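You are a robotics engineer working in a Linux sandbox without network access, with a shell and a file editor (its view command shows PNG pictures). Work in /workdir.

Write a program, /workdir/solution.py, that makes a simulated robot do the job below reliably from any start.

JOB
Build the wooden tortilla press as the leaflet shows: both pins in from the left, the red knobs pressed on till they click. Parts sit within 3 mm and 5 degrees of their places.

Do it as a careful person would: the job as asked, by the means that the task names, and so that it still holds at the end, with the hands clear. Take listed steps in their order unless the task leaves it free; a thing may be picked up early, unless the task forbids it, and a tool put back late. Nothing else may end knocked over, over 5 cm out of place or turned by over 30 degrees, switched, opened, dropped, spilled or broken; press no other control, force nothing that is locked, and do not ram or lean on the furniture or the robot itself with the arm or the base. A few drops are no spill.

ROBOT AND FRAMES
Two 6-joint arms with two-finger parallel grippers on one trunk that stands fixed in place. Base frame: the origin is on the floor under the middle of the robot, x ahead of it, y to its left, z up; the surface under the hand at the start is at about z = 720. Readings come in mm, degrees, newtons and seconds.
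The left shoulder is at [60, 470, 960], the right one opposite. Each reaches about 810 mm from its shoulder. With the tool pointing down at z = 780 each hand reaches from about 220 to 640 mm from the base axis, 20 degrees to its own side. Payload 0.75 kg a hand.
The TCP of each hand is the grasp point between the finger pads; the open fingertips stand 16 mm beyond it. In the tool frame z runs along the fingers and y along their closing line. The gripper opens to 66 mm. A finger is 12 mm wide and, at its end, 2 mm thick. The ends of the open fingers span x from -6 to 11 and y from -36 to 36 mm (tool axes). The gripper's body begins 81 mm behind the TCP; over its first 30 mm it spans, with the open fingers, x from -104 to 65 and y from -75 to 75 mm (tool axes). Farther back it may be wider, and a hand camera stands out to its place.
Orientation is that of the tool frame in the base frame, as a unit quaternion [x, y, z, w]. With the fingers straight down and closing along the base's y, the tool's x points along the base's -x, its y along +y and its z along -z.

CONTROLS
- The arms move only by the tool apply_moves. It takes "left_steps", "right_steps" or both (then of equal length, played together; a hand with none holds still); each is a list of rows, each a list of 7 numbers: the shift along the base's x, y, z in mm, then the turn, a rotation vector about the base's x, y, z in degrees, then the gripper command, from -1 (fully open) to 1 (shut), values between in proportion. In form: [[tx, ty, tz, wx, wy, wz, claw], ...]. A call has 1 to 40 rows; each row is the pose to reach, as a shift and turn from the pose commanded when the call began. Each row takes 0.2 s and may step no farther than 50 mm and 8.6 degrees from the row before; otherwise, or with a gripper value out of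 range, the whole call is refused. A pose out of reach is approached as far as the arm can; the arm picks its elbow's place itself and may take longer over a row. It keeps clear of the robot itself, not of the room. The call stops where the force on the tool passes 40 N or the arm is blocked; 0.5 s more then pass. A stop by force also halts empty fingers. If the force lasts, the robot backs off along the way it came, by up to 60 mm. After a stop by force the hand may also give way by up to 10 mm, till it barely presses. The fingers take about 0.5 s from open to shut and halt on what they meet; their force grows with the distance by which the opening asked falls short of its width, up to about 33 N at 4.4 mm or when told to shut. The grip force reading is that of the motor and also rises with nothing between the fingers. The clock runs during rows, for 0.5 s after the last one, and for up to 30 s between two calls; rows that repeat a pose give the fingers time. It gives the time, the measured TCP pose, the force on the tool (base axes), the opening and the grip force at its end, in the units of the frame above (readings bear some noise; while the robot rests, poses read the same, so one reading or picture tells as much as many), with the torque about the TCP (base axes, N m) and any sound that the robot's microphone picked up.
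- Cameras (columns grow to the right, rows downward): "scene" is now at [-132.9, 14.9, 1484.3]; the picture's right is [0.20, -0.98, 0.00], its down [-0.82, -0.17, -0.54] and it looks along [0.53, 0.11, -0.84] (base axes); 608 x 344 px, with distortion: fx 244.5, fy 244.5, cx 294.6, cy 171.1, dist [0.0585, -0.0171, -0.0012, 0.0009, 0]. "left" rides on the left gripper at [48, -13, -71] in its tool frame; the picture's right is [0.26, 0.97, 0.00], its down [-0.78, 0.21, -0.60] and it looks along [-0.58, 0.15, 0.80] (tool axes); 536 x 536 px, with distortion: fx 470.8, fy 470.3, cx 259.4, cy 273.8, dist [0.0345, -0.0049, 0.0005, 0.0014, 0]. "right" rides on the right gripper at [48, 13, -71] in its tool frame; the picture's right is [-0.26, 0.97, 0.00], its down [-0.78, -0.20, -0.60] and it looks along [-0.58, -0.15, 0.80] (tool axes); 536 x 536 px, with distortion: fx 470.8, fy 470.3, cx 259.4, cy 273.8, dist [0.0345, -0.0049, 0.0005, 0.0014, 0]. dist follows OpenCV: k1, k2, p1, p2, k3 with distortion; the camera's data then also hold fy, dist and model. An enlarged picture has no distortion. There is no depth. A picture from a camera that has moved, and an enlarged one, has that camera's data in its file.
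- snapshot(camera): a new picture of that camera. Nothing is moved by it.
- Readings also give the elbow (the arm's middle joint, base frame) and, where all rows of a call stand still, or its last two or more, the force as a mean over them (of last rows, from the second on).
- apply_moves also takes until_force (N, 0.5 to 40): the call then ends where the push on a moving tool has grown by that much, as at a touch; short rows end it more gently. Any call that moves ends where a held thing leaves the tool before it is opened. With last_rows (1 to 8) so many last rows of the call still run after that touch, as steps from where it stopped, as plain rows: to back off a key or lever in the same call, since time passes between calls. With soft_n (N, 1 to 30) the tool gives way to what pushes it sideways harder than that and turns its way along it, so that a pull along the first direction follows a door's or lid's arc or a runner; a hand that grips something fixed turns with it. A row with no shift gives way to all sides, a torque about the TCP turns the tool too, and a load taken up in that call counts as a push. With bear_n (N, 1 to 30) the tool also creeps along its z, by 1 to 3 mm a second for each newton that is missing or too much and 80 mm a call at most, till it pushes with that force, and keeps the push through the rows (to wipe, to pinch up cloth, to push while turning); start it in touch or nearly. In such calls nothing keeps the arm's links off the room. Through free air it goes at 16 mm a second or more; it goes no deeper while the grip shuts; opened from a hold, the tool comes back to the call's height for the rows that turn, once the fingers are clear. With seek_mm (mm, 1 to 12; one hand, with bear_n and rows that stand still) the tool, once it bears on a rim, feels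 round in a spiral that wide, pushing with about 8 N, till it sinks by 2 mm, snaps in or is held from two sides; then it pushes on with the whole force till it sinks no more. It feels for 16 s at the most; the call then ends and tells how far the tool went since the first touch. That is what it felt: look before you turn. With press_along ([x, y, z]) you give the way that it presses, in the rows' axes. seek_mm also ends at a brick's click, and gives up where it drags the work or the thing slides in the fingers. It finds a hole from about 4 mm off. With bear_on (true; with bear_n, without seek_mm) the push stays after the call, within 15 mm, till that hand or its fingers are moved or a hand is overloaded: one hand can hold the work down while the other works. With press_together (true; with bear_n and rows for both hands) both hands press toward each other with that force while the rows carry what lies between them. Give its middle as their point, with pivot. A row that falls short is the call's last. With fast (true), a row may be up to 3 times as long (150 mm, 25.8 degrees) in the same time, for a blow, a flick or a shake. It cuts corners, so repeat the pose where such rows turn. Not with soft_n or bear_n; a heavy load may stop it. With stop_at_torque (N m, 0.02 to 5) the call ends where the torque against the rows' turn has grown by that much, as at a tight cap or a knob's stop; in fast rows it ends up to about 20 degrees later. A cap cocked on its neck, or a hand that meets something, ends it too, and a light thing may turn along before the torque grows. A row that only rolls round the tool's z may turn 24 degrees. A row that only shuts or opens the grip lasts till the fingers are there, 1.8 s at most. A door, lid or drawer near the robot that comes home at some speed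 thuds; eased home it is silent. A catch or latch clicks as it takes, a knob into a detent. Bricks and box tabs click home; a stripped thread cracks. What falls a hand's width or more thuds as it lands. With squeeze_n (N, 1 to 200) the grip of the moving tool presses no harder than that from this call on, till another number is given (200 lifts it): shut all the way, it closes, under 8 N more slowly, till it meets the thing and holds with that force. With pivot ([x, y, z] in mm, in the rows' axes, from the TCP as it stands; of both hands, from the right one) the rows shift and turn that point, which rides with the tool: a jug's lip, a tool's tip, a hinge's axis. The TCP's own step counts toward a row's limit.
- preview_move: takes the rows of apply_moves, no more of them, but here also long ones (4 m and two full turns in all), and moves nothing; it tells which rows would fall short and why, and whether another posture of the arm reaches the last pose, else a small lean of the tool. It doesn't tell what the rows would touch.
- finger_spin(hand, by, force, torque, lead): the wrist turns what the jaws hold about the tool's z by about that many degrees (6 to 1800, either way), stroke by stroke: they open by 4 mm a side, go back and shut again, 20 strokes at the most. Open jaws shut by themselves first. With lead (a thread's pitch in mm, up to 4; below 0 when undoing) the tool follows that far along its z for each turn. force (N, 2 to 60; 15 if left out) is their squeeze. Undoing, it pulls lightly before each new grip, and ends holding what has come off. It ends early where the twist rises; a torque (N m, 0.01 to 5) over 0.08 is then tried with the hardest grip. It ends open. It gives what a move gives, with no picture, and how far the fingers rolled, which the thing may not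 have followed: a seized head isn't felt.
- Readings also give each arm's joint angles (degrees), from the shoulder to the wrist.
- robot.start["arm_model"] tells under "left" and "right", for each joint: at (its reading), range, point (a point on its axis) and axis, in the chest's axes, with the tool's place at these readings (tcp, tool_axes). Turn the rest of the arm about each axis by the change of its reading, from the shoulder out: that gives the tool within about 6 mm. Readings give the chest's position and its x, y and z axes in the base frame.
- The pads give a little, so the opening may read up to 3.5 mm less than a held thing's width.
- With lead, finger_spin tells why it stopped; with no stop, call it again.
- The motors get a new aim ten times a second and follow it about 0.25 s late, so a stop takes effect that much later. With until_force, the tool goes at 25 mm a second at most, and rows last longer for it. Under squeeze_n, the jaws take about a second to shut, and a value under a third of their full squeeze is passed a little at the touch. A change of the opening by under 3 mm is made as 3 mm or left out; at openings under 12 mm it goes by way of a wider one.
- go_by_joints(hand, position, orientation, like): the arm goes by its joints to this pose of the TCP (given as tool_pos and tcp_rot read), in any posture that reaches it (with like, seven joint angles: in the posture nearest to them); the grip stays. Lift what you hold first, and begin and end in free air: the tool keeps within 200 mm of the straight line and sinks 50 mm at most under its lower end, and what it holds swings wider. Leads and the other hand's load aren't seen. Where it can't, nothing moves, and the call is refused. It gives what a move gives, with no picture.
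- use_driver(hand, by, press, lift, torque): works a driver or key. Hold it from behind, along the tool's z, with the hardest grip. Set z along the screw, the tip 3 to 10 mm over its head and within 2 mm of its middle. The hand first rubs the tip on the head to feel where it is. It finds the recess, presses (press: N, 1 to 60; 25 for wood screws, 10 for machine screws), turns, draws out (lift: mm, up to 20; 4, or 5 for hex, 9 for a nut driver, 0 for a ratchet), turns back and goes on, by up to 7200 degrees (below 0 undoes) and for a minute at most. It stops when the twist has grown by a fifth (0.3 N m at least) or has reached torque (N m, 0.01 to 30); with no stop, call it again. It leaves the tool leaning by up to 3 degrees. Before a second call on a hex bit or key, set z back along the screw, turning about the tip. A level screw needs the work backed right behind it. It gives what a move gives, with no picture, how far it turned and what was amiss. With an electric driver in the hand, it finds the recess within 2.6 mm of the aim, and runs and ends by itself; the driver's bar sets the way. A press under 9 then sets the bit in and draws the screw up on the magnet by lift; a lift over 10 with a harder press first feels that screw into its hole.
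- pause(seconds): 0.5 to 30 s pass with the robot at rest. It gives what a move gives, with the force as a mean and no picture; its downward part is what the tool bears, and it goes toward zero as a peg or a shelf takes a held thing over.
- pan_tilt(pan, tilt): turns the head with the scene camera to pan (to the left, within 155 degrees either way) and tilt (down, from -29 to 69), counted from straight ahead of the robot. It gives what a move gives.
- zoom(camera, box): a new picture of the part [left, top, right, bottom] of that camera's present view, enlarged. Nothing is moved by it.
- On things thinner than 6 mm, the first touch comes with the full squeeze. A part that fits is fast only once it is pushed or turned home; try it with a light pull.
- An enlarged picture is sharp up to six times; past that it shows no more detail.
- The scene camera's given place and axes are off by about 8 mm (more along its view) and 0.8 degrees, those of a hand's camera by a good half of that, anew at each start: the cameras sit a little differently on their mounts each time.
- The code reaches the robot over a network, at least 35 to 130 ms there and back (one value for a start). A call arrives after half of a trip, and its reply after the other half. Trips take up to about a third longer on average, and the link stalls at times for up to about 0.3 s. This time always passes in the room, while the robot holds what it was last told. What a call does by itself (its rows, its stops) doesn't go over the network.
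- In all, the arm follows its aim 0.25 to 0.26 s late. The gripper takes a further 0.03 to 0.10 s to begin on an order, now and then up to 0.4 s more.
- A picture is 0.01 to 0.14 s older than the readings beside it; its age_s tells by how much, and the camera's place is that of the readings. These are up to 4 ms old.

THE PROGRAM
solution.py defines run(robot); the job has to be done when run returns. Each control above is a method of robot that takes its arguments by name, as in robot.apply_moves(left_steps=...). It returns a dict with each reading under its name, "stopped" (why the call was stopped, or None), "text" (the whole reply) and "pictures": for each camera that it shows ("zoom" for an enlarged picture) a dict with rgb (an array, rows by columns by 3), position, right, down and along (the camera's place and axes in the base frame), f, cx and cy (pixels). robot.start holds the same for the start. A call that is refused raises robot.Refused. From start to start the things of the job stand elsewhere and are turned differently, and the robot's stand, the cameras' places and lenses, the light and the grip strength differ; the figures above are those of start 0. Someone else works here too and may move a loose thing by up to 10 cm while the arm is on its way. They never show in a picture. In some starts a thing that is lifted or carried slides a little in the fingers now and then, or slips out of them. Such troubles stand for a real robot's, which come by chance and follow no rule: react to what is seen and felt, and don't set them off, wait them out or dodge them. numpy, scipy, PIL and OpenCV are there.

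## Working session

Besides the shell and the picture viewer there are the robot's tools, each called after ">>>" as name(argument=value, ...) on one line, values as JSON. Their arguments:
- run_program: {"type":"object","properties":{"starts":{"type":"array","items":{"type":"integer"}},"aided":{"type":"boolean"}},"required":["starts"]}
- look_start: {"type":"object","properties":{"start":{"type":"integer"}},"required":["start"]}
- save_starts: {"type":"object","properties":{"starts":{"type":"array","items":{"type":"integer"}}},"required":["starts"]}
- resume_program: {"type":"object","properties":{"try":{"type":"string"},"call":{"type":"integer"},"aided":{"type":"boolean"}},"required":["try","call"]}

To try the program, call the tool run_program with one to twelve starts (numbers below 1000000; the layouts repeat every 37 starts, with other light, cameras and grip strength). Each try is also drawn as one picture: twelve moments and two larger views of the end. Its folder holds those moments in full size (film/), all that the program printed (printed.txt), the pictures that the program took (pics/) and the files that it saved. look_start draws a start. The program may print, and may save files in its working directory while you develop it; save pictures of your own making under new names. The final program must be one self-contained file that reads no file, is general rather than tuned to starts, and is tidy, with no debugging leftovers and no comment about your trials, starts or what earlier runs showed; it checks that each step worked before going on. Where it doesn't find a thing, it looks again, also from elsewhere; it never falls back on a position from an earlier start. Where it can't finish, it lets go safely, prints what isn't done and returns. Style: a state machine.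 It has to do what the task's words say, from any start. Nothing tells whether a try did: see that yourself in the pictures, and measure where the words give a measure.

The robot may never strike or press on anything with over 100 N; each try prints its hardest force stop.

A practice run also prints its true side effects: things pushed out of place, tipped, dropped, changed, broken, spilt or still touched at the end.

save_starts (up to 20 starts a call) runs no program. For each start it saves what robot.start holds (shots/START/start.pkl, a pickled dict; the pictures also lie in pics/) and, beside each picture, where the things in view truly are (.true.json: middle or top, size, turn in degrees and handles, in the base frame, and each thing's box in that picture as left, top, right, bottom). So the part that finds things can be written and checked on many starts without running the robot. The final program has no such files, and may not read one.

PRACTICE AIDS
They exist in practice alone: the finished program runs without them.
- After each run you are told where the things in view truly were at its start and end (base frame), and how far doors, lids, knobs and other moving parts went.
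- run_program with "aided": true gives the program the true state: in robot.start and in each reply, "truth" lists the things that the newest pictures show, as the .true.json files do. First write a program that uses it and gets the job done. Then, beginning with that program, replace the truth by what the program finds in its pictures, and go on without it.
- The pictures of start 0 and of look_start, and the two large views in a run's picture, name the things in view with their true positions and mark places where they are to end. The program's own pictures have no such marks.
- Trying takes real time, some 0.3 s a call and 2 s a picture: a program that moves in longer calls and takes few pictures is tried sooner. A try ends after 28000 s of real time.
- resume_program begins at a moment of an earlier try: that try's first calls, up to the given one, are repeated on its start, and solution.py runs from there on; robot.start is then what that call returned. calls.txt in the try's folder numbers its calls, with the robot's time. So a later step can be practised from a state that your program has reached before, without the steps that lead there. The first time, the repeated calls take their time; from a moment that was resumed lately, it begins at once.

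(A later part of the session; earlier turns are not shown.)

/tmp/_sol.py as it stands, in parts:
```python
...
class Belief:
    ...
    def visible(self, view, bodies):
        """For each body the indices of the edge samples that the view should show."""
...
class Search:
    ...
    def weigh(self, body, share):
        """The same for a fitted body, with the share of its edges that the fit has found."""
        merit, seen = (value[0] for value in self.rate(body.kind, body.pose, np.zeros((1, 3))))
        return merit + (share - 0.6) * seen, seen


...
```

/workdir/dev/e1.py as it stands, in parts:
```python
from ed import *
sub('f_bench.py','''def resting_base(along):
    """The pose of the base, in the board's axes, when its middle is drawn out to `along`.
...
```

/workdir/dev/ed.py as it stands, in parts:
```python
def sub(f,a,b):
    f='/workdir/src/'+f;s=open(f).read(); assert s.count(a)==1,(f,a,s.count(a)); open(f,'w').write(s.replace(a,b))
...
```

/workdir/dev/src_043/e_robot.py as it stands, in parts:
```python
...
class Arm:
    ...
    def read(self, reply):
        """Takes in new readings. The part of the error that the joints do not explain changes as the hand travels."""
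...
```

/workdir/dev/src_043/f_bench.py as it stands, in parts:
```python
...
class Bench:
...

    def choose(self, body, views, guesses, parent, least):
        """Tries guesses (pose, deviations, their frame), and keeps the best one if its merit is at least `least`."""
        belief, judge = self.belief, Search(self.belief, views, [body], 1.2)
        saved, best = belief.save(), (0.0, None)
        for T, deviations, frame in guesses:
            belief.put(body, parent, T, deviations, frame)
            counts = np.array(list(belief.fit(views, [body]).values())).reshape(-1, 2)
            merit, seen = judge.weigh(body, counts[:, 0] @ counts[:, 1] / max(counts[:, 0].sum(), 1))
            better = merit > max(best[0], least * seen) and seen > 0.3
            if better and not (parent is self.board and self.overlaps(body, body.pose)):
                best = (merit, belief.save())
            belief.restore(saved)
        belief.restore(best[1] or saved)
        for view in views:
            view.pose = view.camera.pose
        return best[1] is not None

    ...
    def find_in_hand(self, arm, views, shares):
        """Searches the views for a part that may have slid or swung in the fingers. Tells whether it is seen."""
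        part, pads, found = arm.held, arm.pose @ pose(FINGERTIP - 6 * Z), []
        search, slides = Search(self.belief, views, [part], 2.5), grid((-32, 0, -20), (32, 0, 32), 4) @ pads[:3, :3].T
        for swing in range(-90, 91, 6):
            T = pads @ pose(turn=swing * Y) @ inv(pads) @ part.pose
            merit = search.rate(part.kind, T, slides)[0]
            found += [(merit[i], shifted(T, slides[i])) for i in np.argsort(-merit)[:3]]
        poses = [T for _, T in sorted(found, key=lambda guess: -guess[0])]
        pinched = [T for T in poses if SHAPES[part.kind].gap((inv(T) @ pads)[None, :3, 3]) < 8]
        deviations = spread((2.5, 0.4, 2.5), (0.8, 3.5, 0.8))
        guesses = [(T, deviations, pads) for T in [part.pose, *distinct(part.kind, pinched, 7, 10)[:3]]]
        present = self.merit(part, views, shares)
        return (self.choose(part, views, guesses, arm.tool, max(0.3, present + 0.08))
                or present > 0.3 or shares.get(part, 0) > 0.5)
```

```bash
cd /workdir; sed -n 480,950p src/h_job.py
```

```text
    def plan(self, parts):
        """The part to take and the stance in which to take it: straight to its seat if that is easy, else by a rest."""
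        mating, options = MATINGS[self.step.kind], []
        usual = [arm for arm in self.rig.arms if arm.name == mating.hand and not arm.held]
        for arms in (usual, [arm for arm in self.rig.arms if not arm.held]):
            for part in parts:
                planner = Planner(self.rig, self.bench, part)
                stocked = any(length(part.at - carry(self.bench.board.pose, place)) < 5 for place in STOCK[part.kind])
                fixed = part.parent is self.base or (stocked and part.kind in ("block", "post", "pin", "knob"))
                picks = planner.stances(arms, part.pose, LIFTS, SKEWS[:1] if fixed else SKEWS, least=0.6)
                places = planner.stances(arms, self.berth(), self.gates())
                options.append((*planner.direct(picks, places, mating.nose, self.way(part.kind)), part))
                if arms is not usual:
                    cost, pick, _ = planner.staged(picks.values(), places.values())
                    options.append((cost + 3, pick, part))
            cost, stance, part = min(options, key=lambda option: option[0])
            if cost < 12:
                break
        if cost == np.inf:
            for part in parts:
                part.known = False
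            raise Trouble(f"no grasp suits the {self.step.kind}")
        return part, stance

    def pick(self):
        """Takes the step's part and lifts it."""
        rig, parts = self.rig, self.locate()
        if not parts:
            raise Trouble(f"no {self.step.kind} is to be found")
        tolerance = 1.2 if self.step.kind in SLIDING else 2
        if parts[0].parent is self.base and self.step.kind != "pin" and self.sits(self.step, parts[0], tolerance):
            self.placed[self.step] = parts[0]
            return State.NEXT_STEP
        part, stance = self.plan(parts)
        planned, arm = part.pose, stance.arm
        self.hover(stance, part)
        self.belief.loosen(part, spread((0.7, 0.7, 0.1), (0.1, 0.1, 1)), pose(part.middle))
        views, shares = self.look(part.middle, width=300)
        if not self.follow_up(views, shares, part) or mismatch(part.kind, planned, part.pose)[0] > 8:
            return State.PICK
        self.reach_in(stance, part, inv(planned) @ stance.tool)
        rig.grip(arm, 0)
        if abs(arm.gap + 1.5 - stance.grasp.width) > 4.5:
            raise Trouble(f"the fingers have missed the {part.kind}")
        self.take(part, stance.grasp.pose)
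        arm.grasp = stance.grasp
        arm.unsettle(1)
        self.exits[arm] = (stance.opening, [shifted(arm.pose, lift) for lift in LIFTS[::-1]])
        self.withdraw()
        return State.MATE if arm.held else State.NEXT_STEP

    def hover(self, stance, part):
        """Takes an open hand to where it stands off from a part, and the other one out of the way."""
        self.arm, self.eyes, stance.arm.opening = stance.arm, [stance.arm], stance.opening
        self.rig.park(self.rig.other(self.arm))
        self.rig.travel(self.arm, stance.tool @ pose(-standoff(part.kind, inv(part.pose) @ stance.tool) * Z))

    def reach_in(self, stance, part, grasp):
        """Puts the open fingers round a part, with the tool at this pose in the part's axes."""
        T, back = part.pose @ grasp, pose(-standoff(part.kind, grasp) * Z)
        self.exits[self.arm] = (stance.opening, [T @ back])
        self.rig.settle(self.arm, T @ back, tolerance=1.5, way=T[:3, 2])
        self.rig.follow(self.arm, T @ pose(-3 * Z), step=7)
        self.rig.settle(self.arm, T)

    def take(self, part, grasp):
        """Notes that the working hand holds a part, with the tool at about this pose in the part's axes."""
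        arm = self.arm
        deviations = spread((1.8, 0.3, 1.8), (0.7, 2.5, 0.7))
        self.belief.put(part, arm.tool, arm.pose @ inv(grasp), deviations, arm.pose @ pose(8 * Z))
        arm.held = part

    def held_grasp(self):
        return Grasp(inv(self.arm.held.local), self.arm.grasp.width)

    def set_aside(self):
        """Sets the held part down on the table, in a pose from which a better grasp can be had."""
        rig, arm, part = self.rig, self.arm, self.arm.held
        planner = Planner(rig, self.bench, part)
        places = planner.stances(rig.arms, self.berth(), self.gates()) if part.kind == self.step.kind else {}
        hold = [Stance(0.0, arm, self.held_grasp(), part.pose, arm.pose, 0.0)]
        rest = planner.staged(hold, places.values())[2] or planner.staged(hold, [])[2]
        if rest is None:
            raise Trouble(f"there is no place to set the {part.kind} down")
        rig.park(rig.other(arm))
        self.eyes, spot = [arm], inv(self.bench.board.pose) @ rest.part
        rig.travel(arm, shifted(rest.tool, LIFTS[0]))
        for height in (LIFTS[0], 10 * Z):
            rig.settle(arm, shifted(self.bench.board.pose @ spot, height) @ inv(part.local), tolerance=1.5)
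            self.watch(0)
        self.exits[arm] = (rest.opening, [shifted(arm.pose, 30 * Z)])
        rig.press({arm: (shifted(self.bench.board.pose @ spot, -3 * Z) @ inv(part.local), FINGERTIP, -Z)}, 0, 2)
        self.release(rest, part, self.bench.board)
        return State.NEXT_STEP

    def mate(self):
        """Carries the held part to its seat, lines it up, presses it in by stages and lets go."""
        rig, step, arm, part = self.rig, self.step, self.arm, self.arm.held
        mating, self.eyes = MATINGS[step.kind], [arm]
        rig.park(rig.other(arm))
        self.watch(0)
        rig.work_free(arm)
        stance = Planner(rig, self.bench, part).stance(arm, self.held_grasp(), self.berth(), self.gates(), least=0.2)
        if stance is None or arm.grasp.cost >= MAKESHIFT:
            return State.SET_ASIDE
        self.take(part, inv(self.berth()) @ stance.tool)

        def goal(offset):
            """The tool's pose, the nose and the way. A pin is steered by the hole that it has to enter next."""
            ahead = step.guides[np.digitize(offset[1], (79, 51))] if step.kind == "pin" else None
            T = self.seat(step, ahead and [ahead]) @ pose(offset) @ inv(part.local)
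            return T, carry(part.local, mating.nose), self.way(step.kind)

        if step.kind == "knob":
            self.touch_pin(step.guides[0])
        if step.kind == "pin":
            self.back_upright(step, stance)
        if step.kind in SLIDING:
            self.post_watcher(stance)
        rig.travel(arm, goal(mating.gates[0])[0])
        for gate in mating.gates:
            for _ in range(4):
                T, nose, way = goal(gate)
                rig.settle(arm, T, nose, 2.5 if gate is mating.gates[0] else 1.0, way)
                self.exits[arm] = (stance.opening, [goal(mating.gates[0])[0]])
                if not self.watch(0):
                    return State.MATE
                if apart(T, goal(gate)[0])[0] < (8 if gate is mating.gates[0] else 2.0):
                    break
        T, nose, way = goal(mating.gates[-1])
        rig.settle(arm, T, nose, 0.6, way)
        rig.heard = ""
        for depth in mating.stages:
            self.exits[arm] = (stance.opening, [goal(gate)[0] for gate in mating.gates[::-1]])
            if step.kind in SLANTS and depth < SLANTS[step.kind][2] < self.misfit(step, part)[0]:
                self.edge_in()
            self.insert(goal, depth)
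            if depth and step.kind in SLIDING:
                rig.settle(arm, *goal(depth * Z)[:2], 0.6, way if depth > 25 else self.way("pin"), free=False)
        if step.kind == "knob":
            self.snap_knob(part, lambda: goal(0 * Z))
        if step.kind in SLIDING:
            self.trim(stance)
        if step.kind == "pin":
            self.thread(step, part, 0, 1)
        self.placed[step] = part
        self.release(stance, part, self.placed[step.guides[0]] if step.kind == "knob" else self.base)
        if step in self.clicked:
            self.ease_pin(step.guides[0])
        return State.NEXT_STEP

    def edge_in(self):
        """Dips one lower edge of the held part between the uprights, leans it on one, and sinks as it rolls level."""
        rig, arm, part = self.rig, self.arm, self.arm.held
        angle, pivot, height = SLANTS[part.kind]

        def goal(aside, up, slant=angle):
            T = pose(pivot + (0, aside * arm.side, height + up), -slant * arm.side * X) @ pose(-pivot)
            return self.seat(self.step) @ T @ inv(part.local), carry(part.local, pivot)

        rig.follow(arm, goal(-3, 10)[0], step=8)
        rig.settle(arm, *goal(-3, 10), free=False)
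        if not self.watch(0.3):
            raise Trouble(f"the {part.kind} has shifted in the fingers")
        for aside, up in ((-3, -0.5), (2.5, -0.5), (2, -4.5)):
            rig.settle(arm, *goal(aside, up), 0.8, free=False)
        rig.move({arm: arm.line(goal(1, -10, 0)[0], step=5)}, {arm: ()})

    def insert(self, goal, depth):
        """Presses the held part on to a stage. Where it sticks, it is eased back, lined up again and rubbed round."""
        rig, arm, mating = self.rig, self.arm, MATINGS[self.step.kind]
        for radius in (0, 0, 2, 3.5):
            if radius:
                _, nose, way = goal(0 * Z)
                rig.move({arm: arm.circling(nose, way, radius)}, {arm: (nose, 4 * way)})
            short = self.misfit(self.step, arm.held)[0]
            for stop in np.linspace(short, depth, 2 + int(max(short - depth, 0) / mating.stride))[1:]:
                if rig.press({arm: goal(-stop * mating.way)}, 1, 4) > 3:
                    break
            if not self.watch(1):
                raise Trouble(f"the {self.step.kind} has shifted in the fingers")
            short = self.misfit(self.step, arm.held)[0]
            if short < depth + (2.5 if depth else mating.slack):
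                return
            T, nose, way = goal(-(short + 1.5) * mating.way)
            rig.move({arm: arm.correction(T, nose, 0.6)}, {arm: (nose, 0 * Z)})
        raise Trouble(f"the {self.step.kind} does not go in")

    def trim(self, stance):
        """Lets the part lie, looks whether its hole lines up, and slides it along with a fresh pinch till it does."""
        rig, arm, part = self.rig, self.arm, self.arm.held
        offset, grasp, arm.held = inv(self.seat(self.step)) @ part.pose, inv(part.local), None
        for _ in range(4):
            flat = self.seat(self.step) @ pose(offset[:3, 3] * (1, 1, 0), turn_of(offset) * Z)
            self.belief.put(part, self.base, flat, spread((2, 1, 0.15), (0.1, 0.1, 0.8)))
            rig.grip(arm, stance.opening)
            self.look_at_base(carry(part.pose, MATINGS[part.kind].nose), 0.5)
            offset = inv(self.seat(self.step)) @ part.pose
            if abs(offset[0, 3]) < 0.8 and abs(part.local[1, 3]) < 1.8:
                return
            rig.settle(arm, shifted(part.pose @ grasp, 1.5 * Z))
            rig.grip(arm, 0)
            aside = (inv(self.base.pose) @ arm.pose @ inv(grasp))[1, 3]
            shift = -self.base.pose[:3, :3] @ (offset[0, 3], aside, 0)
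            rig.settle(arm, shifted(arm.pose, shift), tolerance=0.4, free=False)
            offset[:2, 3] = 0
        self.belief.loosen(part, spread((2, 1, 0), (0, 0, 0.8)))

    def post_watcher(self, stance):
        """The working hand hides the lid or lever as it goes in, so the other hand's camera watches from the side."""
        arm, other, part = self.arm, self.rig.other(self.arm), self.arm.held
        pieces = [*hand_pieces(arm.name, stance.opening), (part.kind, part.local)]
        swept = [(kind, shifted(stance.tool, gate) @ T) for gate in (0 * Z, *self.gates()) for kind, T in pieces]
        spot = carry(self.seat(self.step), 0.6 * MATINGS[part.kind].nose + 12 * Z)
        if other.held:
            return
        other.opening = WIDE_OPEN
        for distance in (270, 330, 400):
            if (T := self.rig.vantage(other, spot, (0.1, -other.side, -0.6), distance, swept)) is not None:
                self.rig.travel(other, T)
                self.eyes = [arm, other]
                return

    def back_upright(self, step, stance):
        """Sets the right fingers against the top of the block or post that a pin enters last, so that it cannot tip."""
        upright = self.placed[step.guides[-1]]
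        point = MEETINGS[upright.kind] + (0, SHAPES[upright.kind].skin[:, 1].min(), 10)
        left_hand = [(kind, stance.tool @ T) for kind, T in hand_pieces("left", stance.opening)]
        self.set_fingers(upright, {self.rig.right: point}, -self.way("pin"), keep_off=left_hand)
        self.loosen_press(1)
        self.eyes = [self.arm]

    def touch_pin(self, step):
        """Sets the left fingers on a pin's head and pushes the pin home; they stay there."""
        self.set_fingers(self.placed[step], {self.rig.left: PIN_HEAD * Y}, self.way("pin"))
        self.push_pin(step)

    def push_pin(self, step):
        """Pushes a pin home with the left fingers, which are on its head."""
        pin, way, arm = self.placed[step], self.way("pin"), self.rig.left
        for _ in range(8):
            short = max(self.misfit(step, pin)[0], 0)
            made = self.shove({arm: min(short + 1.2, 15) * way}, way, 1.5, 5)[arm] @ way
            self.thread(step, pin, min(made, short), 1 + abs(made) / 3)
            self.look_at_base(pin.at, 1.5)
            if self.misfit(step, pin)[0] < 1.3:
                return
        raise Trouble("the pin does not go home")

    def snap_knob(self, knob, goal):
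        """Presses knob and pin together, harder and harder, till the knob is heard to take.

        The joints' leads show in the force reading, so they shrink as the force grows.
        """
        rig, left, right = self.rig, self.rig.left, self.rig.right
        pin, backing, way = self.placed[self.step.guides[0]], left.q, self.way("knob")
        for force in (4, 9, 14, 18, 22, 26, 30, 34):
            T, nose, _ = goal()
            done = rig.move({right: right.correction(T, nose, 3), left: [backing]},
                            {right: (nose, force * way, np.interp(force, (10, 26), (1, 0))),
                             left: (FINGERTIP, -force * way, 0)})
            if "snap" in rig.heard or "click" in rig.heard:
                self.clicked.add(self.step)
                self.belief.put(knob, pin, self.seat(self.step), spread(0.3, 0.4))
                self.placed[self.step], right.held = knob, None
            if self.step in self.clicked or not done:
                break
        rig.move({right: [right.q], left: [left.q]}, {right: (), left: ()})
        self.thread(self.step.guides[0], pin, 0, 1.5)
        if not done and self.step not in self.clicked:
            self.note_exit(left, left.pose, -way)
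            self.exits[right] = (None, [shifted(right.pose, -22 * way), shifted(right.pose, 30 * Z - 30 * way)])
            self.loosen_press(4)
            raise Trouble("the push on the knob was stopped")

    def ease_pin(self, step):
        """The push on its knob may have taken a pin to the end of its play. The left fingers push it back halfway."""
        pin, way, arm = self.placed[step], self.way("pin"), self.rig.left
        if (surplus := self.misfit(step, pin)[0] - PIN_PLAY / 2) > 0.5:
            self.thread(step, pin, min(self.shove({arm: surplus * way}, way, 0, 3)[arm] @ way, surplus), 1)

    def push_home(self):
        """Pushes a pin, or a knob on its pin, the rest of the way with shut fingers."""
        step, part, right = self.step, self.placed[self.step], self.rig.right
        self.rig.park(right)
        self.touch_pin(step if step.kind == "pin" else step.guides[0])
        if step.kind == "knob" and step not in self.clicked:
            self.rig.heard = ""
            self.set_fingers(part, {right: -KNOB_LENGTH * Y}, self.way("knob"))
            T = shifted(right.pose, self.misfit(step, part)[0] * self.way("knob"))
            self.belief.loosen(part, spread((0.3, 3, 0.3), 1))
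            self.snap_knob(part, lambda: (T, FINGERTIP, None))
            self.withdraw(right)
            self.look_at_base(part.at, 1)
        return State.NEXT_STEP

    def let_go(self):
        """The job cannot be finished: what the hands hold is set down."""
        self.arm = next((arm for arm in self.rig.arms if arm.held), None)
        if self.arm is None:
            return State.RETURN_BASE
        self.set_aside()
        return State.LET_GO

    def return_base(self):
        """Slides the base home with two fingertips on its near face, and nudges it aside where a bracket is in the way.

        A nudge leaves more slack for the next decision and a push that stalls less, so that neither goes on for ever.
        """
        rig, bench = self.rig, self.bench
        self.eyes = []
        rig.park(*rig.arms)
        self.look_at_board(0.3)
        if bench.base_is_home:
            return State.TRUE_UP
        if hitch := bench.hitch(self.slack):
            end, aim = hitch
            self.slack, side = max(self.slack + 1, 0), np.sign(bench.base_ends[end, 1] - aim)
            self.nudge(self.base, ((-60, 55)[end], 85 * side, -13), side, lambda: bench.base_ends[end, 1] - aim, 9)
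            return State.RETURN_BASE
        # The near edge lies on the table at first. When the base tips on to the board, the fingers have to be set anew.
        edge = bench.base_ends[0, 2]
        low, height = (True, 8) if edge < -3 else (False, 21)
        points = {arm: np.array([-120, 70 * arm.side, height - edge - BASE_THICKNESS]) for arm in rig.arms}
        self.set_fingers(self.base, points, X, (-bench.along - 110 * low) * X)
        self.eyes, touches = [], dict.fromkeys(points, -np.inf)
        for _ in TRACK:
            before, (stop, ends) = bench.along, bench.course()
            self.slide_base(points, touches, height, stop, ends)
            if low and stop > -130:
                break
            self.look_at_board(0.3)
            stalled = bench.along - before < 0.3 * (stop - before)
            self.slack = min(self.slack, 0) - 1.5 if stalled else 0.0
            slipped = any(abs(carry(inv(self.base.pose) @ arm.pose, FINGERTIP)[1]) > 83 for arm in points)
            if stalled or slipped or bench.base_is_home or bench.hitch(self.slack):
                break
        self.belief.loosen(self.base, spread((1, 1, 2), (0.5, 1, 0.5)))
        return State.RETURN_BASE

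    def look_at_board(self, moved):
        """The board is not fixed, and a push on the base may move it."""
        board = self.bench.board
        self.belief.loosen(board, spread((1.3, 1.3, 0), (0, 0, 0.2)))
        self.rig.look([self.rig.shoot(None, board.at, 560)], [board])
        return self.look_at_base(self.base.at, moved)

    def slide_base(self, points, touches, height, stop, ends):
        """Pushes the base on to a stage of its course, with the fingertips at a height.

        `touches` keeps how far each fingertip has ever come in the base's axes; one that is short of it has lost touch.
        """
        board, (near, far) = self.bench.board, ends
        course = pose((stop, (near + far) / 2, 0), (far - near) / 240 / DEGREE * Z) @ pose(-stop * X)
        target = shifted(board.pose @ course @ resting_base(min(stop, -2)), max(stop + 2, 0) * X)
        moves, gaps = {}, {}
        for arm, point in points.items():
            tip = carry(arm.pose, FINGERTIP)
            depth, aside, _ = carry(inv(self.base.pose), tip)
            touches[arm] = max(touches[arm], depth)
            moves[arm], gaps[arm] = carry(target, point) - carry(self.base.pose, point), touches[arm] - depth
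            moves[arm][1] += np.clip(aside * arm.side, 56, 74) * arm.side - aside
            moves[arm][2] = board.at[2] + height - tip[2]
        moves = {arm: move + min(gaps[arm] - min(gaps.values()), 6) * X for arm, move in moves.items()}
        lacking = np.mean([moves[arm] - made for arm, made in self.shove(moves, X, 1.5, 7).items()], axis=0)
        self.belief.put(self.base, board, shifted(target, -lacking[0] * X), spread((2.5, 2.5, 2), (0.5, 1.5, 1)))

    def nudge(self, body, point, side, error, most):
        """Pushes a body sideways at a point on its left (1) or right (-1), as long as that lessens an error."""
        arm, way = self.rig.left if side > 0 else self.rig.right, -side * Y
        self.set_fingers(body, {arm: point}, way)
        errors, made = [np.inf, np.inf], 1.0
        while True:
            if body is self.base:
                self.belief.loosen(body, spread((0.5, 0.5 + made / 2, 1.5), (0.5, 0.7, 0.2 + made / 4)))
            self.look_at_board(0.3 if body is self.base else 2 + made / 2)
            errors.append(side * error())
            if not 0.45 < errors[-1] < errors[-3] - 0.3:
                return
            made = abs(self.shove({arm: min(0.65 * errors[-1], 5) * way}, way, most / 9, most)[arm] @ way)

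    def inspect(self):
        """Has a fresh look at the press with the hands clear, fitting each part from its place. Gives the shares."""
        self.eyes = []
        self.rig.park(*self.rig.arms)
        self.look_at_board(0.3)
        for step, part in self.placed.items():
            self.belief.put(part, part.parent, self.base.pose @ pose(step.place), AFRESH[step.kind], pose(part.middle))
        for _ in range(2):
            _, shares = self.look_at_base(self.base.at + 30 * Z, 1.5)
        return shares

    def true_up(self):
        """The parts have play sideways: brings the pins, the lid with the bar, and the lever over the base's middle.

        A touch may also make things worse, so each further one needs a greater offset to call for it.
        """
        if LEVER_KNOB not in self.clicked:
            return State.REPORT
        self.inspect()

        def offset(step):
            return self.placed[step].local[1, 3] - step.place[1] - PIN_PLAY / 2 * (step.kind == "pin")

        for step, most in ((HINGE_PIN, 2.0), (LEVER_PIN, 2.0), (BAR, 2.0), (LEVER, 1.7)):
            if abs(offset(step)) < most + 0.25 * self.attempts[step] or self.attempts[step] > 4:
                continue
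            self.attempts[step] += 1
            side = np.sign(offset(step))
            if step == LEVER:
                self.centre_lever()
            elif step == BAR:
                self.square_lid(side)
            elif side > 0:
                self.nudge(self.placed[step], PIN_HEAD * Y, side, lambda: offset(step), 4)
            else:
                self.nudge(self.placed[STEPS[STEPS.index(step) + 1]], -KNOB_LENGTH * Y, side, lambda: offset(step), 4)
            return State.TRUE_UP
        return State.REPORT

    def square_lid(self, side):
        """The lid is as wide as the base. The flat of a finger pushes it from one side till it meets the base too."""
        lid, arm, way = self.placed[LID], self.rig.left if side > 0 else self.rig.right, -side * Y
        point = np.array([-70, 85 * side, -8])
        self.set_fingers(lid, {arm: point}, way, rotations=FLATS[side])
        self.shove({arm: (side * carry(lid.local, point)[1] - 85 + 2) * way}, way, 1, 4)

    def centre_lever(self):
        """Closes the fingers lightly on the lever with the hand over the middle of the base, which draws it there."""
        rig, lever, spare = self.rig, self.placed[LEVER], 8
        planner, place = Planner(rig, self.bench, lever), self.base.pose @ pose(LEVER.place)
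        holds = [Grasp(shifted(grasp.pose, -nearer * X), grasp.width + spare, grasp.cost + nearer / 15)
                 for grasp in grasps("lever") for nearer in (0, 15, 30)
                 if abs(grasp.pose[1, 1]) > 0.9 and grasp.cost < MAKESHIFT]
        stances = (planner.stance(arm, hold, place, LIFTS, least=1.0) for arm in rig.arms for hold in holds)
        stance = min(filter(None, stances), key=lambda stance: stance.price, default=None)
        if stance is None:
            raise Trouble("the fingers cannot get at the lever")
        arm, over = stance.arm, inv(self.base.pose) @ stance.tool
        self.hover(stance, lever)
        self.look_at_base(lever.middle, 0.5)
        self.reach_in(stance, lever, inv(lever.local) @ over)
        self.look_at_base(lever.middle, 0.5)
        for _ in range(5):
            if abs(carry(inv(self.base.pose) @ arm.pose, FINGERTIP)[1]) > 0.5:
                rig.move({arm: arm.correction(self.base.pose @ over, FINGERTIP, 2)})
        rig.grip(arm, stance.grasp.width - spare - 1)

    def report(self):
        """Takes the hands clear, has a last look, and says what is not done."""
        try:
            shares, undone = self.inspect(), []
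        except Trouble as trouble:
            if self.attempts[self.state, self.step] < 3:
                raise
            shares, undone = {}, [f"the last check ({trouble})"]
        for step in STEPS:
            part, place = self.placed.get(step), self.base.pose @ pose(step.place)
            seen = part and shares.get(part, 1) > 0.5
            distance, angle = mismatch(step.kind, part.pose, place) if seen else (np.inf, np.inf)
            if distance > 3 or angle > 5 or (step.kind == "knob" and step not in self.clicked):
                undone.append(step.name)
        if not self.bench.base_is_home:
            undone.append("base back in its brackets")
        print("Not done: " + ", ".join(undone) if undone else "The tortilla press is built.")
        return State.DONE


def run(robot):
    Job(robot).run()
```

```bash
cd /workdir/dev; cat > /tmp/e44.py <<'E'
exec(open('/workdir/dev/ed.py').read())
sub('f_bench.py','''    def choose(self, body, views, guesses, parent, least):
        """Tries guesses (pose, deviations, their frame), and keeps the best one if its merit is at least `least`."""
''','''    def choose(self, body, views, guesses, parent, least, edges=0):
        """Tries guesses (pose, deviations, their frame) and keeps the best, if it has `least` merit and finds `edges`."""
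''')
sub('f_bench.py','''            merit, seen = judge.weigh(body, counts[:, 0] @ counts[:, 1] / max(counts[:, 0].sum(), 1))
            better = merit > max(best[0], least * seen) and seen > 0.3
''','''            found = counts[:, 0] @ counts[:, 1]
            merit, seen = judge.weigh(body, found / max(counts[:, 0].sum(), 1))
            better = merit > max(best[0], least * seen) and seen > 0.3 and found >= edges
''')
sub('f_bench.py','''        present = self.merit(part, views, shares)
        return (self.choose(part, views, guesses, arm.tool, max(0.3, present + 0.08))
''','''        present = self.merit(part, views, shares)
        # A pose that merely hides the faint edges has more merit, but explains less of the pictures.
        edges = shares.get(part, 0) * sum(len(self.belief.visible(view, [part]).get(part, ())) for view in views)
        return (self.choose(part, views, guesses, arm.tool, max(0.3, present + 0.08), 0.9 * edges)
''')
E
python3 /tmp/e44.py; awk 'length>120' ../src/*.py; grep -n "def look" -A16 ../src/e_robot.py
```

```text
        """Tries guesses (pose, deviations, their frame) and keeps the best, if it has `least` merit and finds `edges`."""
        if isinstance(v, type) and v.__module__ in (globals().get('__name__'), 'builtins') and k[0].isupper(): v.__module__ = 'sol'
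View.__getstate__ = lambda s: {k: v for k, v in s.__dict__.items() if k not in ('maps', 'tone', 'rgb')} | {'png': cv2.imencode('.jpg', s.rgb, [cv2.IMWRITE_JPEG_QUALITY, 97, cv2.IMWRITE_JPEG_SAMPLING_FACTOR, cv2.IMWRITE_JPEG_SAMPLING_FACTOR_444])[1]}
    d.update(n=_DEV['n'], name=name, args=k if name != 'apply_moves' else {a: (len(b) if a.endswith('steps') else b) for a, b in k.items()}, before=before,
             arms={a.name: dict(q=a.q, cmd=getattr(a, 'command', None), sense=a.sense, lead=a.lead, aim=a.aim, true=a.pose, held=a.held.kind if a.held else None) for a in s.arms})
            cv2.circle(im, (int(round(u[0] * 16)), int(round(u[1] * 16))), 11, (0, 255, 255) if body.kind in ('finger', 'knob', 'bar', 'block', 'post') else (0, 0, 255), -1, cv2.LINE_AA, 4)
    cv2.imwrite('ov/%s.jpg' % name, np.hstack([np.pad(i, ((0, h - i.shape[0]), (0, 0), (0, 0))) for i in ims])[:, :, ::-1], [cv2.IMWRITE_JPEG_QUALITY, 92])
    _say('look', tag, ' '.join('%s %.2f' % (b.kind, x) for b, x in r.items()), '|', ' '.join('%s %.1f/%.1f' % (arm.name[0], *apart(T, arm.pose)) for arm, T in before.items()), 'cpu %.1f' % (_time.process_time() - t))
434:    def look(self, views, bodies):
435-        """Updates the belief with the views. Gives the share of edges found for each body and all that ride on it.
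436-
437-        Bodies that are not where they should be are left out of the update; those out of sight are not listed.
438-        """
439-        saved, shares = self.belief.save(), {}
440-        bodies = [body for body in bodies if body.known]
441-        for _ in range(3):
442-            found = self.belief.fit(views, bodies) if bodies else {}
443-            for body in bodies:
444-                counts = np.reshape([result for (_, other), result in found.items() if other.rides_on(body)], (-1, 2))
445-                if counts[:, 0].sum() >= 15:
446-                    shares[body] = float(np.average(counts[:, 1], weights=counts[:, 0]))
447-            missing = [body for body in bodies if shares.get(body, 1) < 0.25]
448-            if not missing:
449-                break
450-            bodies = [body for body in bodies if body not in missing]
```

```bash
cd /workdir/dev; cat > /tmp/e44b.py <<'E'
exec(open('/workdir/dev/ed.py').read())
sub('f_bench.py','''        """Tries guesses (pose, deviations, their frame) and keeps the best, if it has `least` merit and finds `edges`."""
''','''        """Tries guesses (pose, deviations, their frame), and keeps the best one if its merit is at least `least`.

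        It also has to lay so many samples on `edges`.
        """
''')
E
python3 /tmp/e44b.py; (timeout 550 python3 /tmp/t_f.py 0 > /tmp/tf0.txt 2>&1 & timeout 550 python3 /tmp/t_f.py 1 > /tmp/tf1.txt 2>&1; wait); cat /tmp/tf0.txt /tmp/tf1.txt
```

```text
28
34_44 0353_063 lost knob False share 0.50  n 147 found 74 merit -0.12 -> n 147 found 74 merit -0.11  jump 0.0 0.0
35_27 0519_103 jump pin True share 0.62  n 323 found 203 merit 0.25 -> n 323 found 203 merit 0.26  jump 0.0 0.0
37_84 0545_091 lost bar False share 0.44  n 238 found 103 merit -0.70 -> n 238 found 103 merit -0.71  jump 0.0 0.0
37_84 0549_097 lost bar False share 0.30  n 252 found 73 merit -0.86 -> n 252 found 73 merit -0.86  jump 0.0 0.0
37_88 0222_040 jump lid None share 0.91  n 523 found 468 merit 1.01 -> n 523 found 468 merit 1.00  jump 0.0 0.0
39_84 0547_008 jump lever True share 0.73  n 188 found 137 merit 0.88 -> n 188 found 137 merit 0.88  jump 0.0 0.0
40_32 0128_022 jump post None share 0.97  n 186 found 172 merit 1.12 -> n 186 found 172 merit 1.08  jump 0.0 0.0
40_89 0094_016 jump block True share 0.52  n 282 found 153 merit 0.09 -> n 259 found 230 merit 0.83  jump 10.6 2.0
42_34 0564_005 jump lever True share 0.84  n 205 found 174 merit 0.81 -> n 205 found 174 merit 0.82  jump 0.0 0.0
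43_58 0121_022 jump block True share 0.69  n 198 found 138 merit 0.75 -> n 198 found 138 merit 0.75  jump 0.0 0.0
43_58 0132_025 jump block True share 0.71  n 46 found 32 merit 0.45 -> n 89 found 75 merit 0.74  jump 9.7 15.6
43_59 0251_053 lost pin False share 0.41  n 323 found 132 merit -0.12 -> n 323 found 132 merit -0.11  jump 0.0 0.0
43_63 0082_014 jump block True share 0.57  n 188 found 105 merit 0.04 -> n 189 found 176 merit 0.71  jump 5.6 1.6
43_72 0084_014 lost block False share 0.47  n 130 found 61 merit -0.12 -> n 130 found 61 merit -0.11  jump 0.0 0.0
28
35_23 0521_091 jump pin True share 0.54  n 324 found 179 merit 0.19 -> n 332 found 284 merit 0.53  jump 3.2 5.5
37_62 0543_097 jump pin True share 0.60  n 321 found 202 merit 0.24 -> n 329 found 230 merit 0.36  jump 6.8 8.1
37_84 0547_094 lost bar False share 0.36  n 242 found 87 merit -0.80 -> n 242 found 87 merit -0.80  jump 0.0 0.0
37_85 0279_048 lost pin False share 0.44  n 319 found 139 merit 0.26 -> n 319 found 139 merit 0.26  jump 0.0 0.0
37_91 0519_086 jump pin True share 0.78  n 323 found 251 merit 0.68 -> n 323 found 251 merit 0.68  jump 0.0 0.0
40_31 0050_007 jump block True share 0.52  n 269 found 136 merit 0.14 -> n 243 found 222 merit 0.95  jump 10.3 0.4
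40_89 0057_008 jump block None share 0.93  n 205 found 191 merit 0.93 -> n 205 found 191 merit 0.94  jump 0.0 0.0
40_89 0498_092 jump pin True share 0.62  n 321 found 204 merit 0.25 -> n 325 found 282 merit 0.49  jump 4.9 6.6
43_58 0115_019 jump block True share 0.69  n 97 found 65 merit 0.27 -> n 97 found 65 merit 0.26  jump 0.0 0.0
43_58 0125_023 jump block True share 0.71  n 85 found 60 merit 0.35 -> n 83 found 66 merit 0.49  jump 0.8 0.9
43_58 0156_029 jump block True share 0.71  n 99 found 68 merit 0.29 -> n 99 found 68 merit 0.27  jump 0.0 0.0
43_60 0147_028 jump post True share 0.60  n 324 found 205 merit 0.68 -> n 334 found 303 merit 1.04  jump 3.7 1.2
43_64 0545_113 jump pin True share 0.59  n 319 found 199 merit 0.34 -> n 327 found 294 merit 0.72  jump 4.4 6.2
43_72 0298_055 lost pin False share 0.48  n 317 found 148 merit -0.20 -> n 317 found 148 merit -0.21  jump 0.0 0.0
```

```bash
cd /workdir; cat src/a_geometry.py src/b_shapes.py
```

```text
"""Builds the wooden tortilla press.

Every part has an edge model that is fitted to the pictures of the head and hand cameras. One Kalman filter
holds the poses of the parts together with the errors of the arms and cameras, so each picture also calibrates
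the robot. The far end of the base is beyond a square grasp, so the base is drawn out of its brackets for the
work and slid home afterwards. The job itself is the state machine in the class Job.

Lengths are in mm, angles in degrees, and poses are 4 x 4 matrices.
"""
import collections
import enum
import functools
import itertools
from typing import NamedTuple

import cv2
import numpy as np
from scipy.spatial.transform import Rotation

# ------------------------------------------------------------------------------------------------ poses

X, Y, Z = AXES = np.eye(3)
DEGREE = np.pi / 180


def pose(at=(0, 0, 0), turn=(0, 0, 0)):
    """The pose with this origin and this rotation vector."""
    T = np.eye(4)
    T[:3, :3] = cv2.Rodrigues(np.asarray(turn, float) * DEGREE)[0]
    T[:3, 3] = at
    return T


def turned(*turns):
    """The rotation made of these rotation vectors, each in the axes that the ones before it leave."""
    T = np.eye(4)
    for turn in turns:
        T = T @ pose(turn=turn)
    return T


def inv(T):
    back = np.eye(4)
    back[:3, :3] = T[:3, :3].T
    back[:3, 3] = -T[:3, 3] @ T[:3, :3]
    return back


def carry(T, points):
    return np.asarray(points, float) @ T[:3, :3].T + T[:3, 3]


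def shifted(T, by):
    moved = T.copy()
    moved[:3, 3] += by
    return moved


def turn_of(T):
    return Rotation.from_matrix(T[:3, :3]).as_rotvec() / DEGREE


def length(v):
    return np.sqrt(np.sum(np.square(v), axis=-1))


def unit(v):
    return v / (length(v)[..., None] + 1e-12)


def apart(A, B):
    """Distance and angle between two poses."""
    return length(A[:3, 3] - B[:3, 3]), length(turn_of(inv(A) @ B))


def blend(A, B, share):
    T = A @ pose(turn=share * turn_of(inv(A) @ B))
    T[:3, 3] += share * (B[:3, 3] - A[:3, 3])
    return T


def twist_map(T):
    """Maps a small shift and turn in the axes of T to a twist (mm, rad) about the world's origin."""
    R = T[:3, :3]
    return np.block([[R, np.cross(T[:3, 3], R.T).T * DEGREE], [np.zeros((3, 3)), R * DEGREE]])


# ------------------------------------------------------------------------------------------------ arm kinematics

SIDES = {"left": 1, "right": -1}
UPPER_ARM, ELBOW_SET, FOREARM, HAND = 305.9, 78.77, 300.0, 199.7
JOINT_LOW = np.array([-175, -104, 2, -175, -105, -175])
JOINT_HIGH = np.array([175, 70, 178, 175, 126, 175])
FLANGE = pose(turn=90 * Y)


def shoulder(side):
    return np.array([60.0, 470.0 * side, 960.0])


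def links(side, q):
    """The frames of the six joints, the joints' axes and the tool's pose."""
    steps = ((shoulder(side), -side * Z, q[0]), (0 * X, Y, q[1] - ELBOW_SET), (UPPER_ARM * X, Y, q[2] + ELBOW_SET - 90),
             (FOREARM * X, -side * X, q[3]), (0 * X, Y, q[4]), (0 * X, -side * X, q[5]))
    T, frames, axes = np.eye(4), [], []
    for at, axis, angle in steps:
        T = T @ pose(at, axis * angle)
        frames.append(T)
        axes.append(T[:3, :3] @ axis)
    return np.array(frames), np.array(axes), T @ pose(HAND * X) @ FLANGE


def forward(side, q):
    return links(side, q)[2]


def jacobian(side, q, point):
    """The shift (mm) of a point that rides on the tool, and the tool's turn, for each degree of each joint."""
    frames, axes, _ = links(side, q)
    return np.vstack([np.cross(axes, point - frames[:, :3, 3]).T * DEGREE, axes.T])


def wrist_reach(side, T):
    return length(T[:3, 3] - HAND * T[:3, 2] - shoulder(side))


def inverse(side, T, like=None):
    """Joint angles for a tool pose, with the wrist bent down or as in `like`; None if it is out of reach."""
    wrist = T[:3, 3] - HAND * T[:3, 2] - shoulder(side)
    span = length(wrist)
    if not 100 < span < UPPER_ARM + FOREARM - 0.01:
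        return None
    heading = np.arctan2(wrist[1], wrist[0]) / DEGREE
    slant = np.arccos((UPPER_ARM**2 + span**2 - FOREARM**2) / (2 * UPPER_ARM * span))
    rise = (np.arcsin(wrist[2] / span) + slant) / DEGREE
    bend = 180 - np.arccos((UPPER_ARM**2 + FOREARM**2 - span**2) / (2 * UPPER_ARM * FOREARM)) / DEGREE
    M = turned(heading * Z, (bend - rise) * Y)[:3, :3].T @ T[:3, :3] @ FLANGE[:3, :3].T
    roll, pitch, spin = np.array([np.arctan2(M[1, 0], -M[2, 0]), np.arccos(np.clip(M[0, 0], -1, 1)),
                                  np.arctan2(M[0, 1], M[0, 2])]) / DEGREE
    q = np.array([-side * heading, ELBOW_SET - rise, 90 - ELBOW_SET + bend, -side * roll, pitch, -side * spin])
    if like is None:
        return q
    postures = [q, q * [1, 1, 1, 1, -1, 1] + [0, 0, 0, 180, 0, 180]]
    return min((like + (p - like + 180) % 360 - 180 for p in postures), key=lambda p: np.abs(p - like).sum())


def pointing(heading, lean, roll=0):
    """The tool's rotation with the fingers leaning from straight down toward a heading."""
    return turned(heading * Z, (180 - lean) * Y, roll * Z)


# ------------------------------------------------------------------------------------------------ shapes

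class Shape:
    """Samples along a thing's edges, and the convex solids that it is made of.

    A sample has a point, a tangent, the normals of the two faces that meet there and a rounding radius. Samples
    without normals lie on a cylinder's axis and stand for its outline. Drawn lines are samples marked as ridges.
    """

    def __init__(self, step=2.0):
        self.step, self.rows, self.solids, self.corners = step, [], [], []

    def line(self, a, b, face1=0 * X, face2=0 * X, radius=0.0):
        a, b = np.array(a, float), np.array(b, float)
        count = max(2, int(round(length(b - a) / self.step)))
        for share in (np.arange(count) + 0.5) / count:
            self.rows.append([*(a + share * (b - a)), *unit(b - a), *face1, *face2, radius, 0])
        return self

    def solid(self, corners, normals, radius=0.0):
        corners, normals = np.array(corners, float), unit(np.array(normals, float))
        centre = corners.mean(axis=0)
        self.corners += list(corners)
        self.solids.append((normals, (corners @ normals.T).max(axis=0), centre, length(corners - centre).max(), radius))
        return self

    def bulk(self, low, high, radius=0.0):
        """A box that hides and obstructs, but whose edges are not looked for."""
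        return self.solid(list(itertools.product(*zip(low, high))), [*AXES, *-AXES], radius)

    def box(self, low, high, radius=0.0, without=()):
        """A box; `without` names faces, as their normals, whose edges are left out."""
        bounds = {-1: np.array(low, float) + radius, 1: np.array(high, float) - radius}
        for a, u, v in itertools.product(range(3), (-1, 1), (-1, 1)):
            b, c = (a + 1) % 3, (a + 2) % 3
            if not any(u * face[b] > 0 or v * face[c] > 0 for face in without):
                ends = np.zeros((2, 3))
                ends[:, a], ends[:, b], ends[:, c] = (low[a] + 1, high[a] - 1), bounds[u][b], bounds[v][c]
                self.line(*ends, u * AXES[b], v * AXES[c], radius)
        return self.bulk(low, high, radius)

    def rectangle(self, centre, half1, half2, normal):
        corners = [np.add(centre, u * half1 + v * half2) for u, v in ((-1, -1), (1, -1), (1, 1), (-1, 1))]
        for a, b in zip(corners, corners[1:] + corners[:1]):
            self.line(a, b, normal, normal)
        return self

    def ring(self, centre, normal, radius, rim=False, ridge=False):
        across = np.roll(np.abs(normal), 1)
        count = int(2 * np.pi * radius / (self.step if rim or ridge else 1.0))
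        for angle in (np.arange(count) + 0.5) * 2 * np.pi / count:
            out = across * np.cos(angle) + np.cross(normal, across) * np.sin(angle)
            point, face = np.add(centre, radius * out), out if rim else normal
            self.rows.append([*point, *np.cross(normal, out), *normal, *face, 0, ridge])
        return self

    def cylinder(self, a, b, radius, rims=(True, True)):
        a, b = np.array(a, float), np.array(b, float)
        axis = unit(b - a).round()
        self.line(a, b, radius=radius).line(b, a, radius=radius)
        for end, normal, wanted in zip((a, b), (-axis, axis), rims):
            if wanted:
                self.ring(end, normal, radius, rim=True)
        across, angles = np.roll(np.abs(axis), 1), np.arange(12) * np.pi / 6
        around = np.outer(np.cos(angles), across) + np.outer(np.sin(angles), np.cross(axis, across))
        return self.solid([*(a + radius * around), *(b + radius * around)], [*around, axis, -axis], 0.1 * radius)

    def wedge(self, tip, root):
        """The solid between two quadrangles, with its edges at the tip and along the sides."""
        tip, root = np.array(tip, float), np.array(root, float)
        corners = np.vstack([tip, root])
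        faces = unit(np.cross(np.roll(tip, -1, axis=0) - tip, root - tip))
        faces *= np.sign(np.sum(faces * (tip - corners.mean(axis=0)), axis=1))[:, None]
        for i in range(4):
            self.line(tip[i], root[i], faces[i - 1], faces[i]).line(tip[i], tip[(i + 1) % 4], faces[i], Z)
        return self.solid(corners, [*faces, Z, -Z])

    def finish(self):
        rows = np.array(self.rows, float).reshape(-1, 14)
        self.points, self.tangents, self.face1, self.face2 = np.split(rows[:, :12], 4, axis=1)
        self.radii, self.ridges = rows[:, 12], rows[:, 13] > 0
        self.outward = self.face1 + self.face2
        self.skin = np.vstack([(self.points + unit(self.outward) * self.radii[:, None])[::2], self.corners])
        self.middle = (self.skin.min(axis=0) + self.skin.max(axis=0)) / 2
        self.size = length(self.skin - self.middle).max()
        return self

    def contour(self, eye):
        """Where the edges appear from a viewpoint, and which of them face it."""
        sight = unit(eye - self.points)
        facing1, facing2 = np.sum(sight * self.face1, axis=1), np.sum(sight * self.face2, axis=1)
        offset = unit(np.cross(self.tangents, sight))
        offset *= np.where(np.sum(offset * self.outward, axis=1) < 0, -1, 1)[:, None]
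        inner = (facing1 > 0) & (facing2 > 0)
        offset[inner] = unit(self.outward[inner])
        facing = ~self.outward.any(axis=1) | (np.maximum(facing1, facing2) > 0.1)
        return self.points + offset * self.radii[:, None], facing

    def hides(self, eye, points, margin=0.0):
        """Which points are hidden from the viewpoint by the solids, grown by a margin."""
        hidden, rays = np.zeros(len(points), bool), eye - points
        for normals, bounds, centre, size, radius in self.solids:
            share = np.clip(np.sum((centre - points) * rays, axis=1) / np.sum(rays * rays, axis=1), 0, 1)
            near = np.flatnonzero(length(points + share[:, None] * rays - centre) < size + margin)
            if len(near):
                rate = rays[near] @ normals.T
                rate[np.abs(rate) < 1e-9] = 1e-9
                cross = (bounds + margin - 0.1 - 0.45 * radius - points[near] @ normals.T) / rate
                enter, leave = np.where(rate < 0, cross, 0).max(axis=1), np.where(rate > 0, cross, 1).min(axis=1)
                hidden[near] |= leave.clip(max=1) > enter.clip(min=0)
        return hidden

    def cast(self, origins, rays):
        """How far along each ray the first solid begins."""
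        origins, rays = np.broadcast_arrays(origins, rays)
        depth = np.full(len(rays), np.inf)
        for normals, bounds, centre, size, _ in self.solids:
            near = np.flatnonzero(length(np.cross(rays, centre - origins)) < size)
            rate = rays[near] @ normals.T
            rate[np.abs(rate) < 1e-9] = 1e-9
            cross = (bounds - origins[near] @ normals.T) / rate
            enter, leave = np.where(rate < 0, cross, -np.inf).max(axis=1), np.where(rate > 0, cross, np.inf).min(axis=1)
            hit = (enter < leave) & (enter > 0)
            depth[near[hit]] = np.minimum(depth[near[hit]], enter[hit])
        return depth

    def gap(self, points):
        """About how far the nearest of the points is from the solids; below zero if it is inside."""
        if not len(points):
            return np.inf
        return min((points @ normals.T - bounds).max(axis=1).min() for normals, bounds, *_ in self.solids)


# The board's origin lies on its top under the middle of the base, and the base's in the middle of its own top.
TABLE_Z, BOARD_THICKNESS, BASE_THICKNESS, BRACKET_HEIGHT, TENON = 720.0, 9.0, 28.0, 8.0, 14.0
BRACKET_END = 91.0
FAR_MORTISE, NEAR_MORTISE = np.array([100.0, 31.5, 0.0]), np.array([-100.0, 27.5, 0.0])
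BLOCK_HOLE, POST_HOLE, LID_HOLE, LEVER_HOLE = 28.2 * Z, 64.5 * Z, np.array([84.2, 0, 28.2]), -101.0 * X
PIN_LENGTH, PIN_HEAD, PIN_PLAY, KNOB_LENGTH = 98.0, 14.0, 2.0, 19.0
FINGERTIP, WIDE_OPEN = np.array([2.8, 0.0, 16.0]), 66.0
STOCK = {"lid": [(0.7, -330.3, 0)], "lever": [(1, -195, 12)], "knob": [(40, -125.5, 14), (-40, -125.5, 14)],
         "post": [(-100, 295, 14), (-34, 295, 14)], "block": [(34, 295, 14), (100, 295, 14)], "bar": [],
         "pin": [(40, 226, 16), (-40, 226, 16)]}


def board_shape():
    shape = Shape(5.0).box((-135, -430, -BOARD_THICKNESS), (135, 430, 0), without=[-Z])
    shape.box((-125, 273, 0), (125, 317, 12), without=[-Z])
    shape.bulk((-420, -700, -60), (330, 700, -BOARD_THICKNESS))
    shape.step = 3.0
    for sx, sy in itertools.product((-1, 1), (-1, 1)):
        for x, y in ((121, 56), (BRACKET_END, 86)):
            low, high = np.sort([[sx * x, sy * y, 0], [sx * 131, sy * 96, BRACKET_HEIGHT]], axis=0)
            shape.box(low, high, without=[-Z])
    for x, y, z in STOCK["pin"]:
        for dx, dy in itertools.product((-8.5, 8.5), (-16, -76)):
            shape.bulk((x + dx - 3, y + dy - 3, 0), (x + dx + 3, y + dy + 3, z))
    for x, y, z in STOCK["knob"]:
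        for low, high, top in ((-12, -8.2, 6.8), (-8.2, 8.2, 3), (8.2, 12, 6.8)):
            shape.bulk((x + low, y - 21, 0), (x + high, y + 1.5, top))
    return shape


def base_shape():
    shape = Shape(3.0).box((-120, -85, -BASE_THICKNESS), (120, 85, 0), without=[-Z])
    shape.rectangle((-120.2, 0, -13.6), 60 * Y, 2.9 * Z, -X)
    shape.ring(0.3 * Z, Z, 62, ridge=True).ring(0.3 * Z, Z, 36, ridge=True)
    shape.step = 1.5
    for side in (-1, 1):
        shape.rectangle(FAR_MORTISE * (1, side, 1), 11.5 * X, 6.5 * Y, Z)
        shape.rectangle(NEAR_MORTISE * (1, side, 1), 7.5 * X, 10.5 * Y, Z)
    return shape


def upright_shape(half, height, hole, tenon):
    """A hinge block or lever post, with the origin in the middle of its shoulder."""
    shape = Shape().box((-16, -half, 0), (16, half, height), 1.2)
    shape.box((-tenon[0], -tenon[1], 1.5 - TENON), (*tenon, 0), without=[Z, -Z])
    shape.rectangle(-TENON * Z, (tenon[0] - 1.5) * X, (tenon[1] - 1.5) * Y, -Z)
    return shape.ring(hole + half * Y, Y, 5.7).ring(hole - half * Y, -Y, 5.7)


def lid_shape():
    shape = Shape(3.0).box((-97.5, -85, 0), (66.6, 85, 17.6), 1.7).box((-89.4, -20, 17.6), (97.7, 20, 37.8), 1.7)
    for x in (-60, 10):
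        shape.cylinder((x, 0, 37.8), (x, 0, 47), 3.75, (True, False))
    return shape.ring(LID_HOLE + 20 * Y, Y, 5.5).ring(LID_HOLE - 20 * Y, -Y, 5.5)


def lever_shape():
    shape = Shape(3.0).box((-115, -12, -12), (49.3, 12, 12), 1.9)
    shape.box((49.3, -12, -12), (115, 12, 12), 5.0, without=[-X])
    return shape.ring(LEVER_HOLE + 12 * Y, Y, 6).ring(LEVER_HOLE - 12 * Y, -Y, 6)


def bar_shape():
    shape = Shape().box((-52, -16, -7), (52, 16, 7), 1.2)
    for x, side in itertools.product((-35, 35), (-1, 1)):
        shape.ring((x, 0, 7 * side), side * Z, 4.55)
    return shape


def pin_shape():
    """The origin is under the head, and the tip points along -y."""
    shape = Shape(1.5).cylinder(0 * Y, PIN_HEAD * Y, 11).cylinder(-86 * Y, 0 * Y, 5, (False, False))
    return shape.cylinder(-95 * Y, -88 * Y, 3, (False, False)).bulk((-1.5, -PIN_LENGTH, -1.5), (1.5, -95, 1.5))


def knob_shape():
    """The origin is in the mouth of the hole, which faces +y."""
    shape = Shape(1.5).cylinder(-16 * Y, 0 * Y, 11).ring(-KNOB_LENGTH * Y, -Y, 8, rim=True).ring(0 * Y, Y, 4.1)
    return shape.bulk((-5.5, -KNOB_LENGTH, -5.5), (5.5, -16, 5.5))


def finger_section(back):
    """The corners of the finger on the tool's +y side, this far back from its tip, with the jaws shut."""
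    low, high, inner, outer = -2.1 - 0.348 * back, 7.7 + 0.215 * back, 0.09 * back, 2.2 + 0.4 * back
    return [(x, y, FINGERTIP[2] - back) for x, y in ((low, inner), (high, inner), (high, outer), (low, outer))]


def knuckle_shape():
    shape = Shape(8.0).wedge(finger_section(50), [(-34, 6, -62), (30, 6, -62), (30, 33, -62), (-34, 33, -62)])
    return shape.box((-34, 6, -81), (30, 33, -62))


def palm_shape(side):
    """The gripper's rail, its motor and wrist, the hand camera and the block opposite it."""
    shape = Shape(12.0).box((-30, -75, -111), (30, 75, -81)).box((-35, -30, -225), (35, 30, -111))
    shape.box((47, -13 * side - 12, -105), (72, -13 * side + 12, -73)).box((-104, -25, -160), (-35, 25, -105))
    return shape


SHAPES = {name: shape.finish() for name, shape in {
    "board": board_shape(), "base": base_shape(), "block": upright_shape(11, 44.2, BLOCK_HOLE, (11, 6)),
    "post": upright_shape(15, 80.2, POST_HOLE, (7, 10)), "lid": lid_shape(), "lever": lever_shape(), "bar": bar_shape(),
    "pin": pin_shape(), "knob": knob_shape(),
    "finger": Shape().wedge(finger_section(0), finger_section(50)), "knuckle": knuckle_shape(),
    "left": palm_shape(1), "right": palm_shape(-1), "forearm": Shape(15.0).box((-FOREARM, -35, -35), (0, 35, 35)),
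    "platform": Shape(15.0).box((-60, -620, 775), (180, 620, 838), without=[-X, -Z]),
    "screen": Shape().bulk((-400, -200, -100), (400, 8, 400)),
    "shirt": Shape(15.0).box((-110, -650, -9), (110, -450, 70)),
    "leaflet": Shape(12.0).wedge([(265, -190, 260), (275, -190, 260), (275, 190, 260), (265, 190, 260)],
                                 [(170, -190, -9), (370, -190, -9), (370, 190, -9), (170, 190, -9)])}.items()}
```

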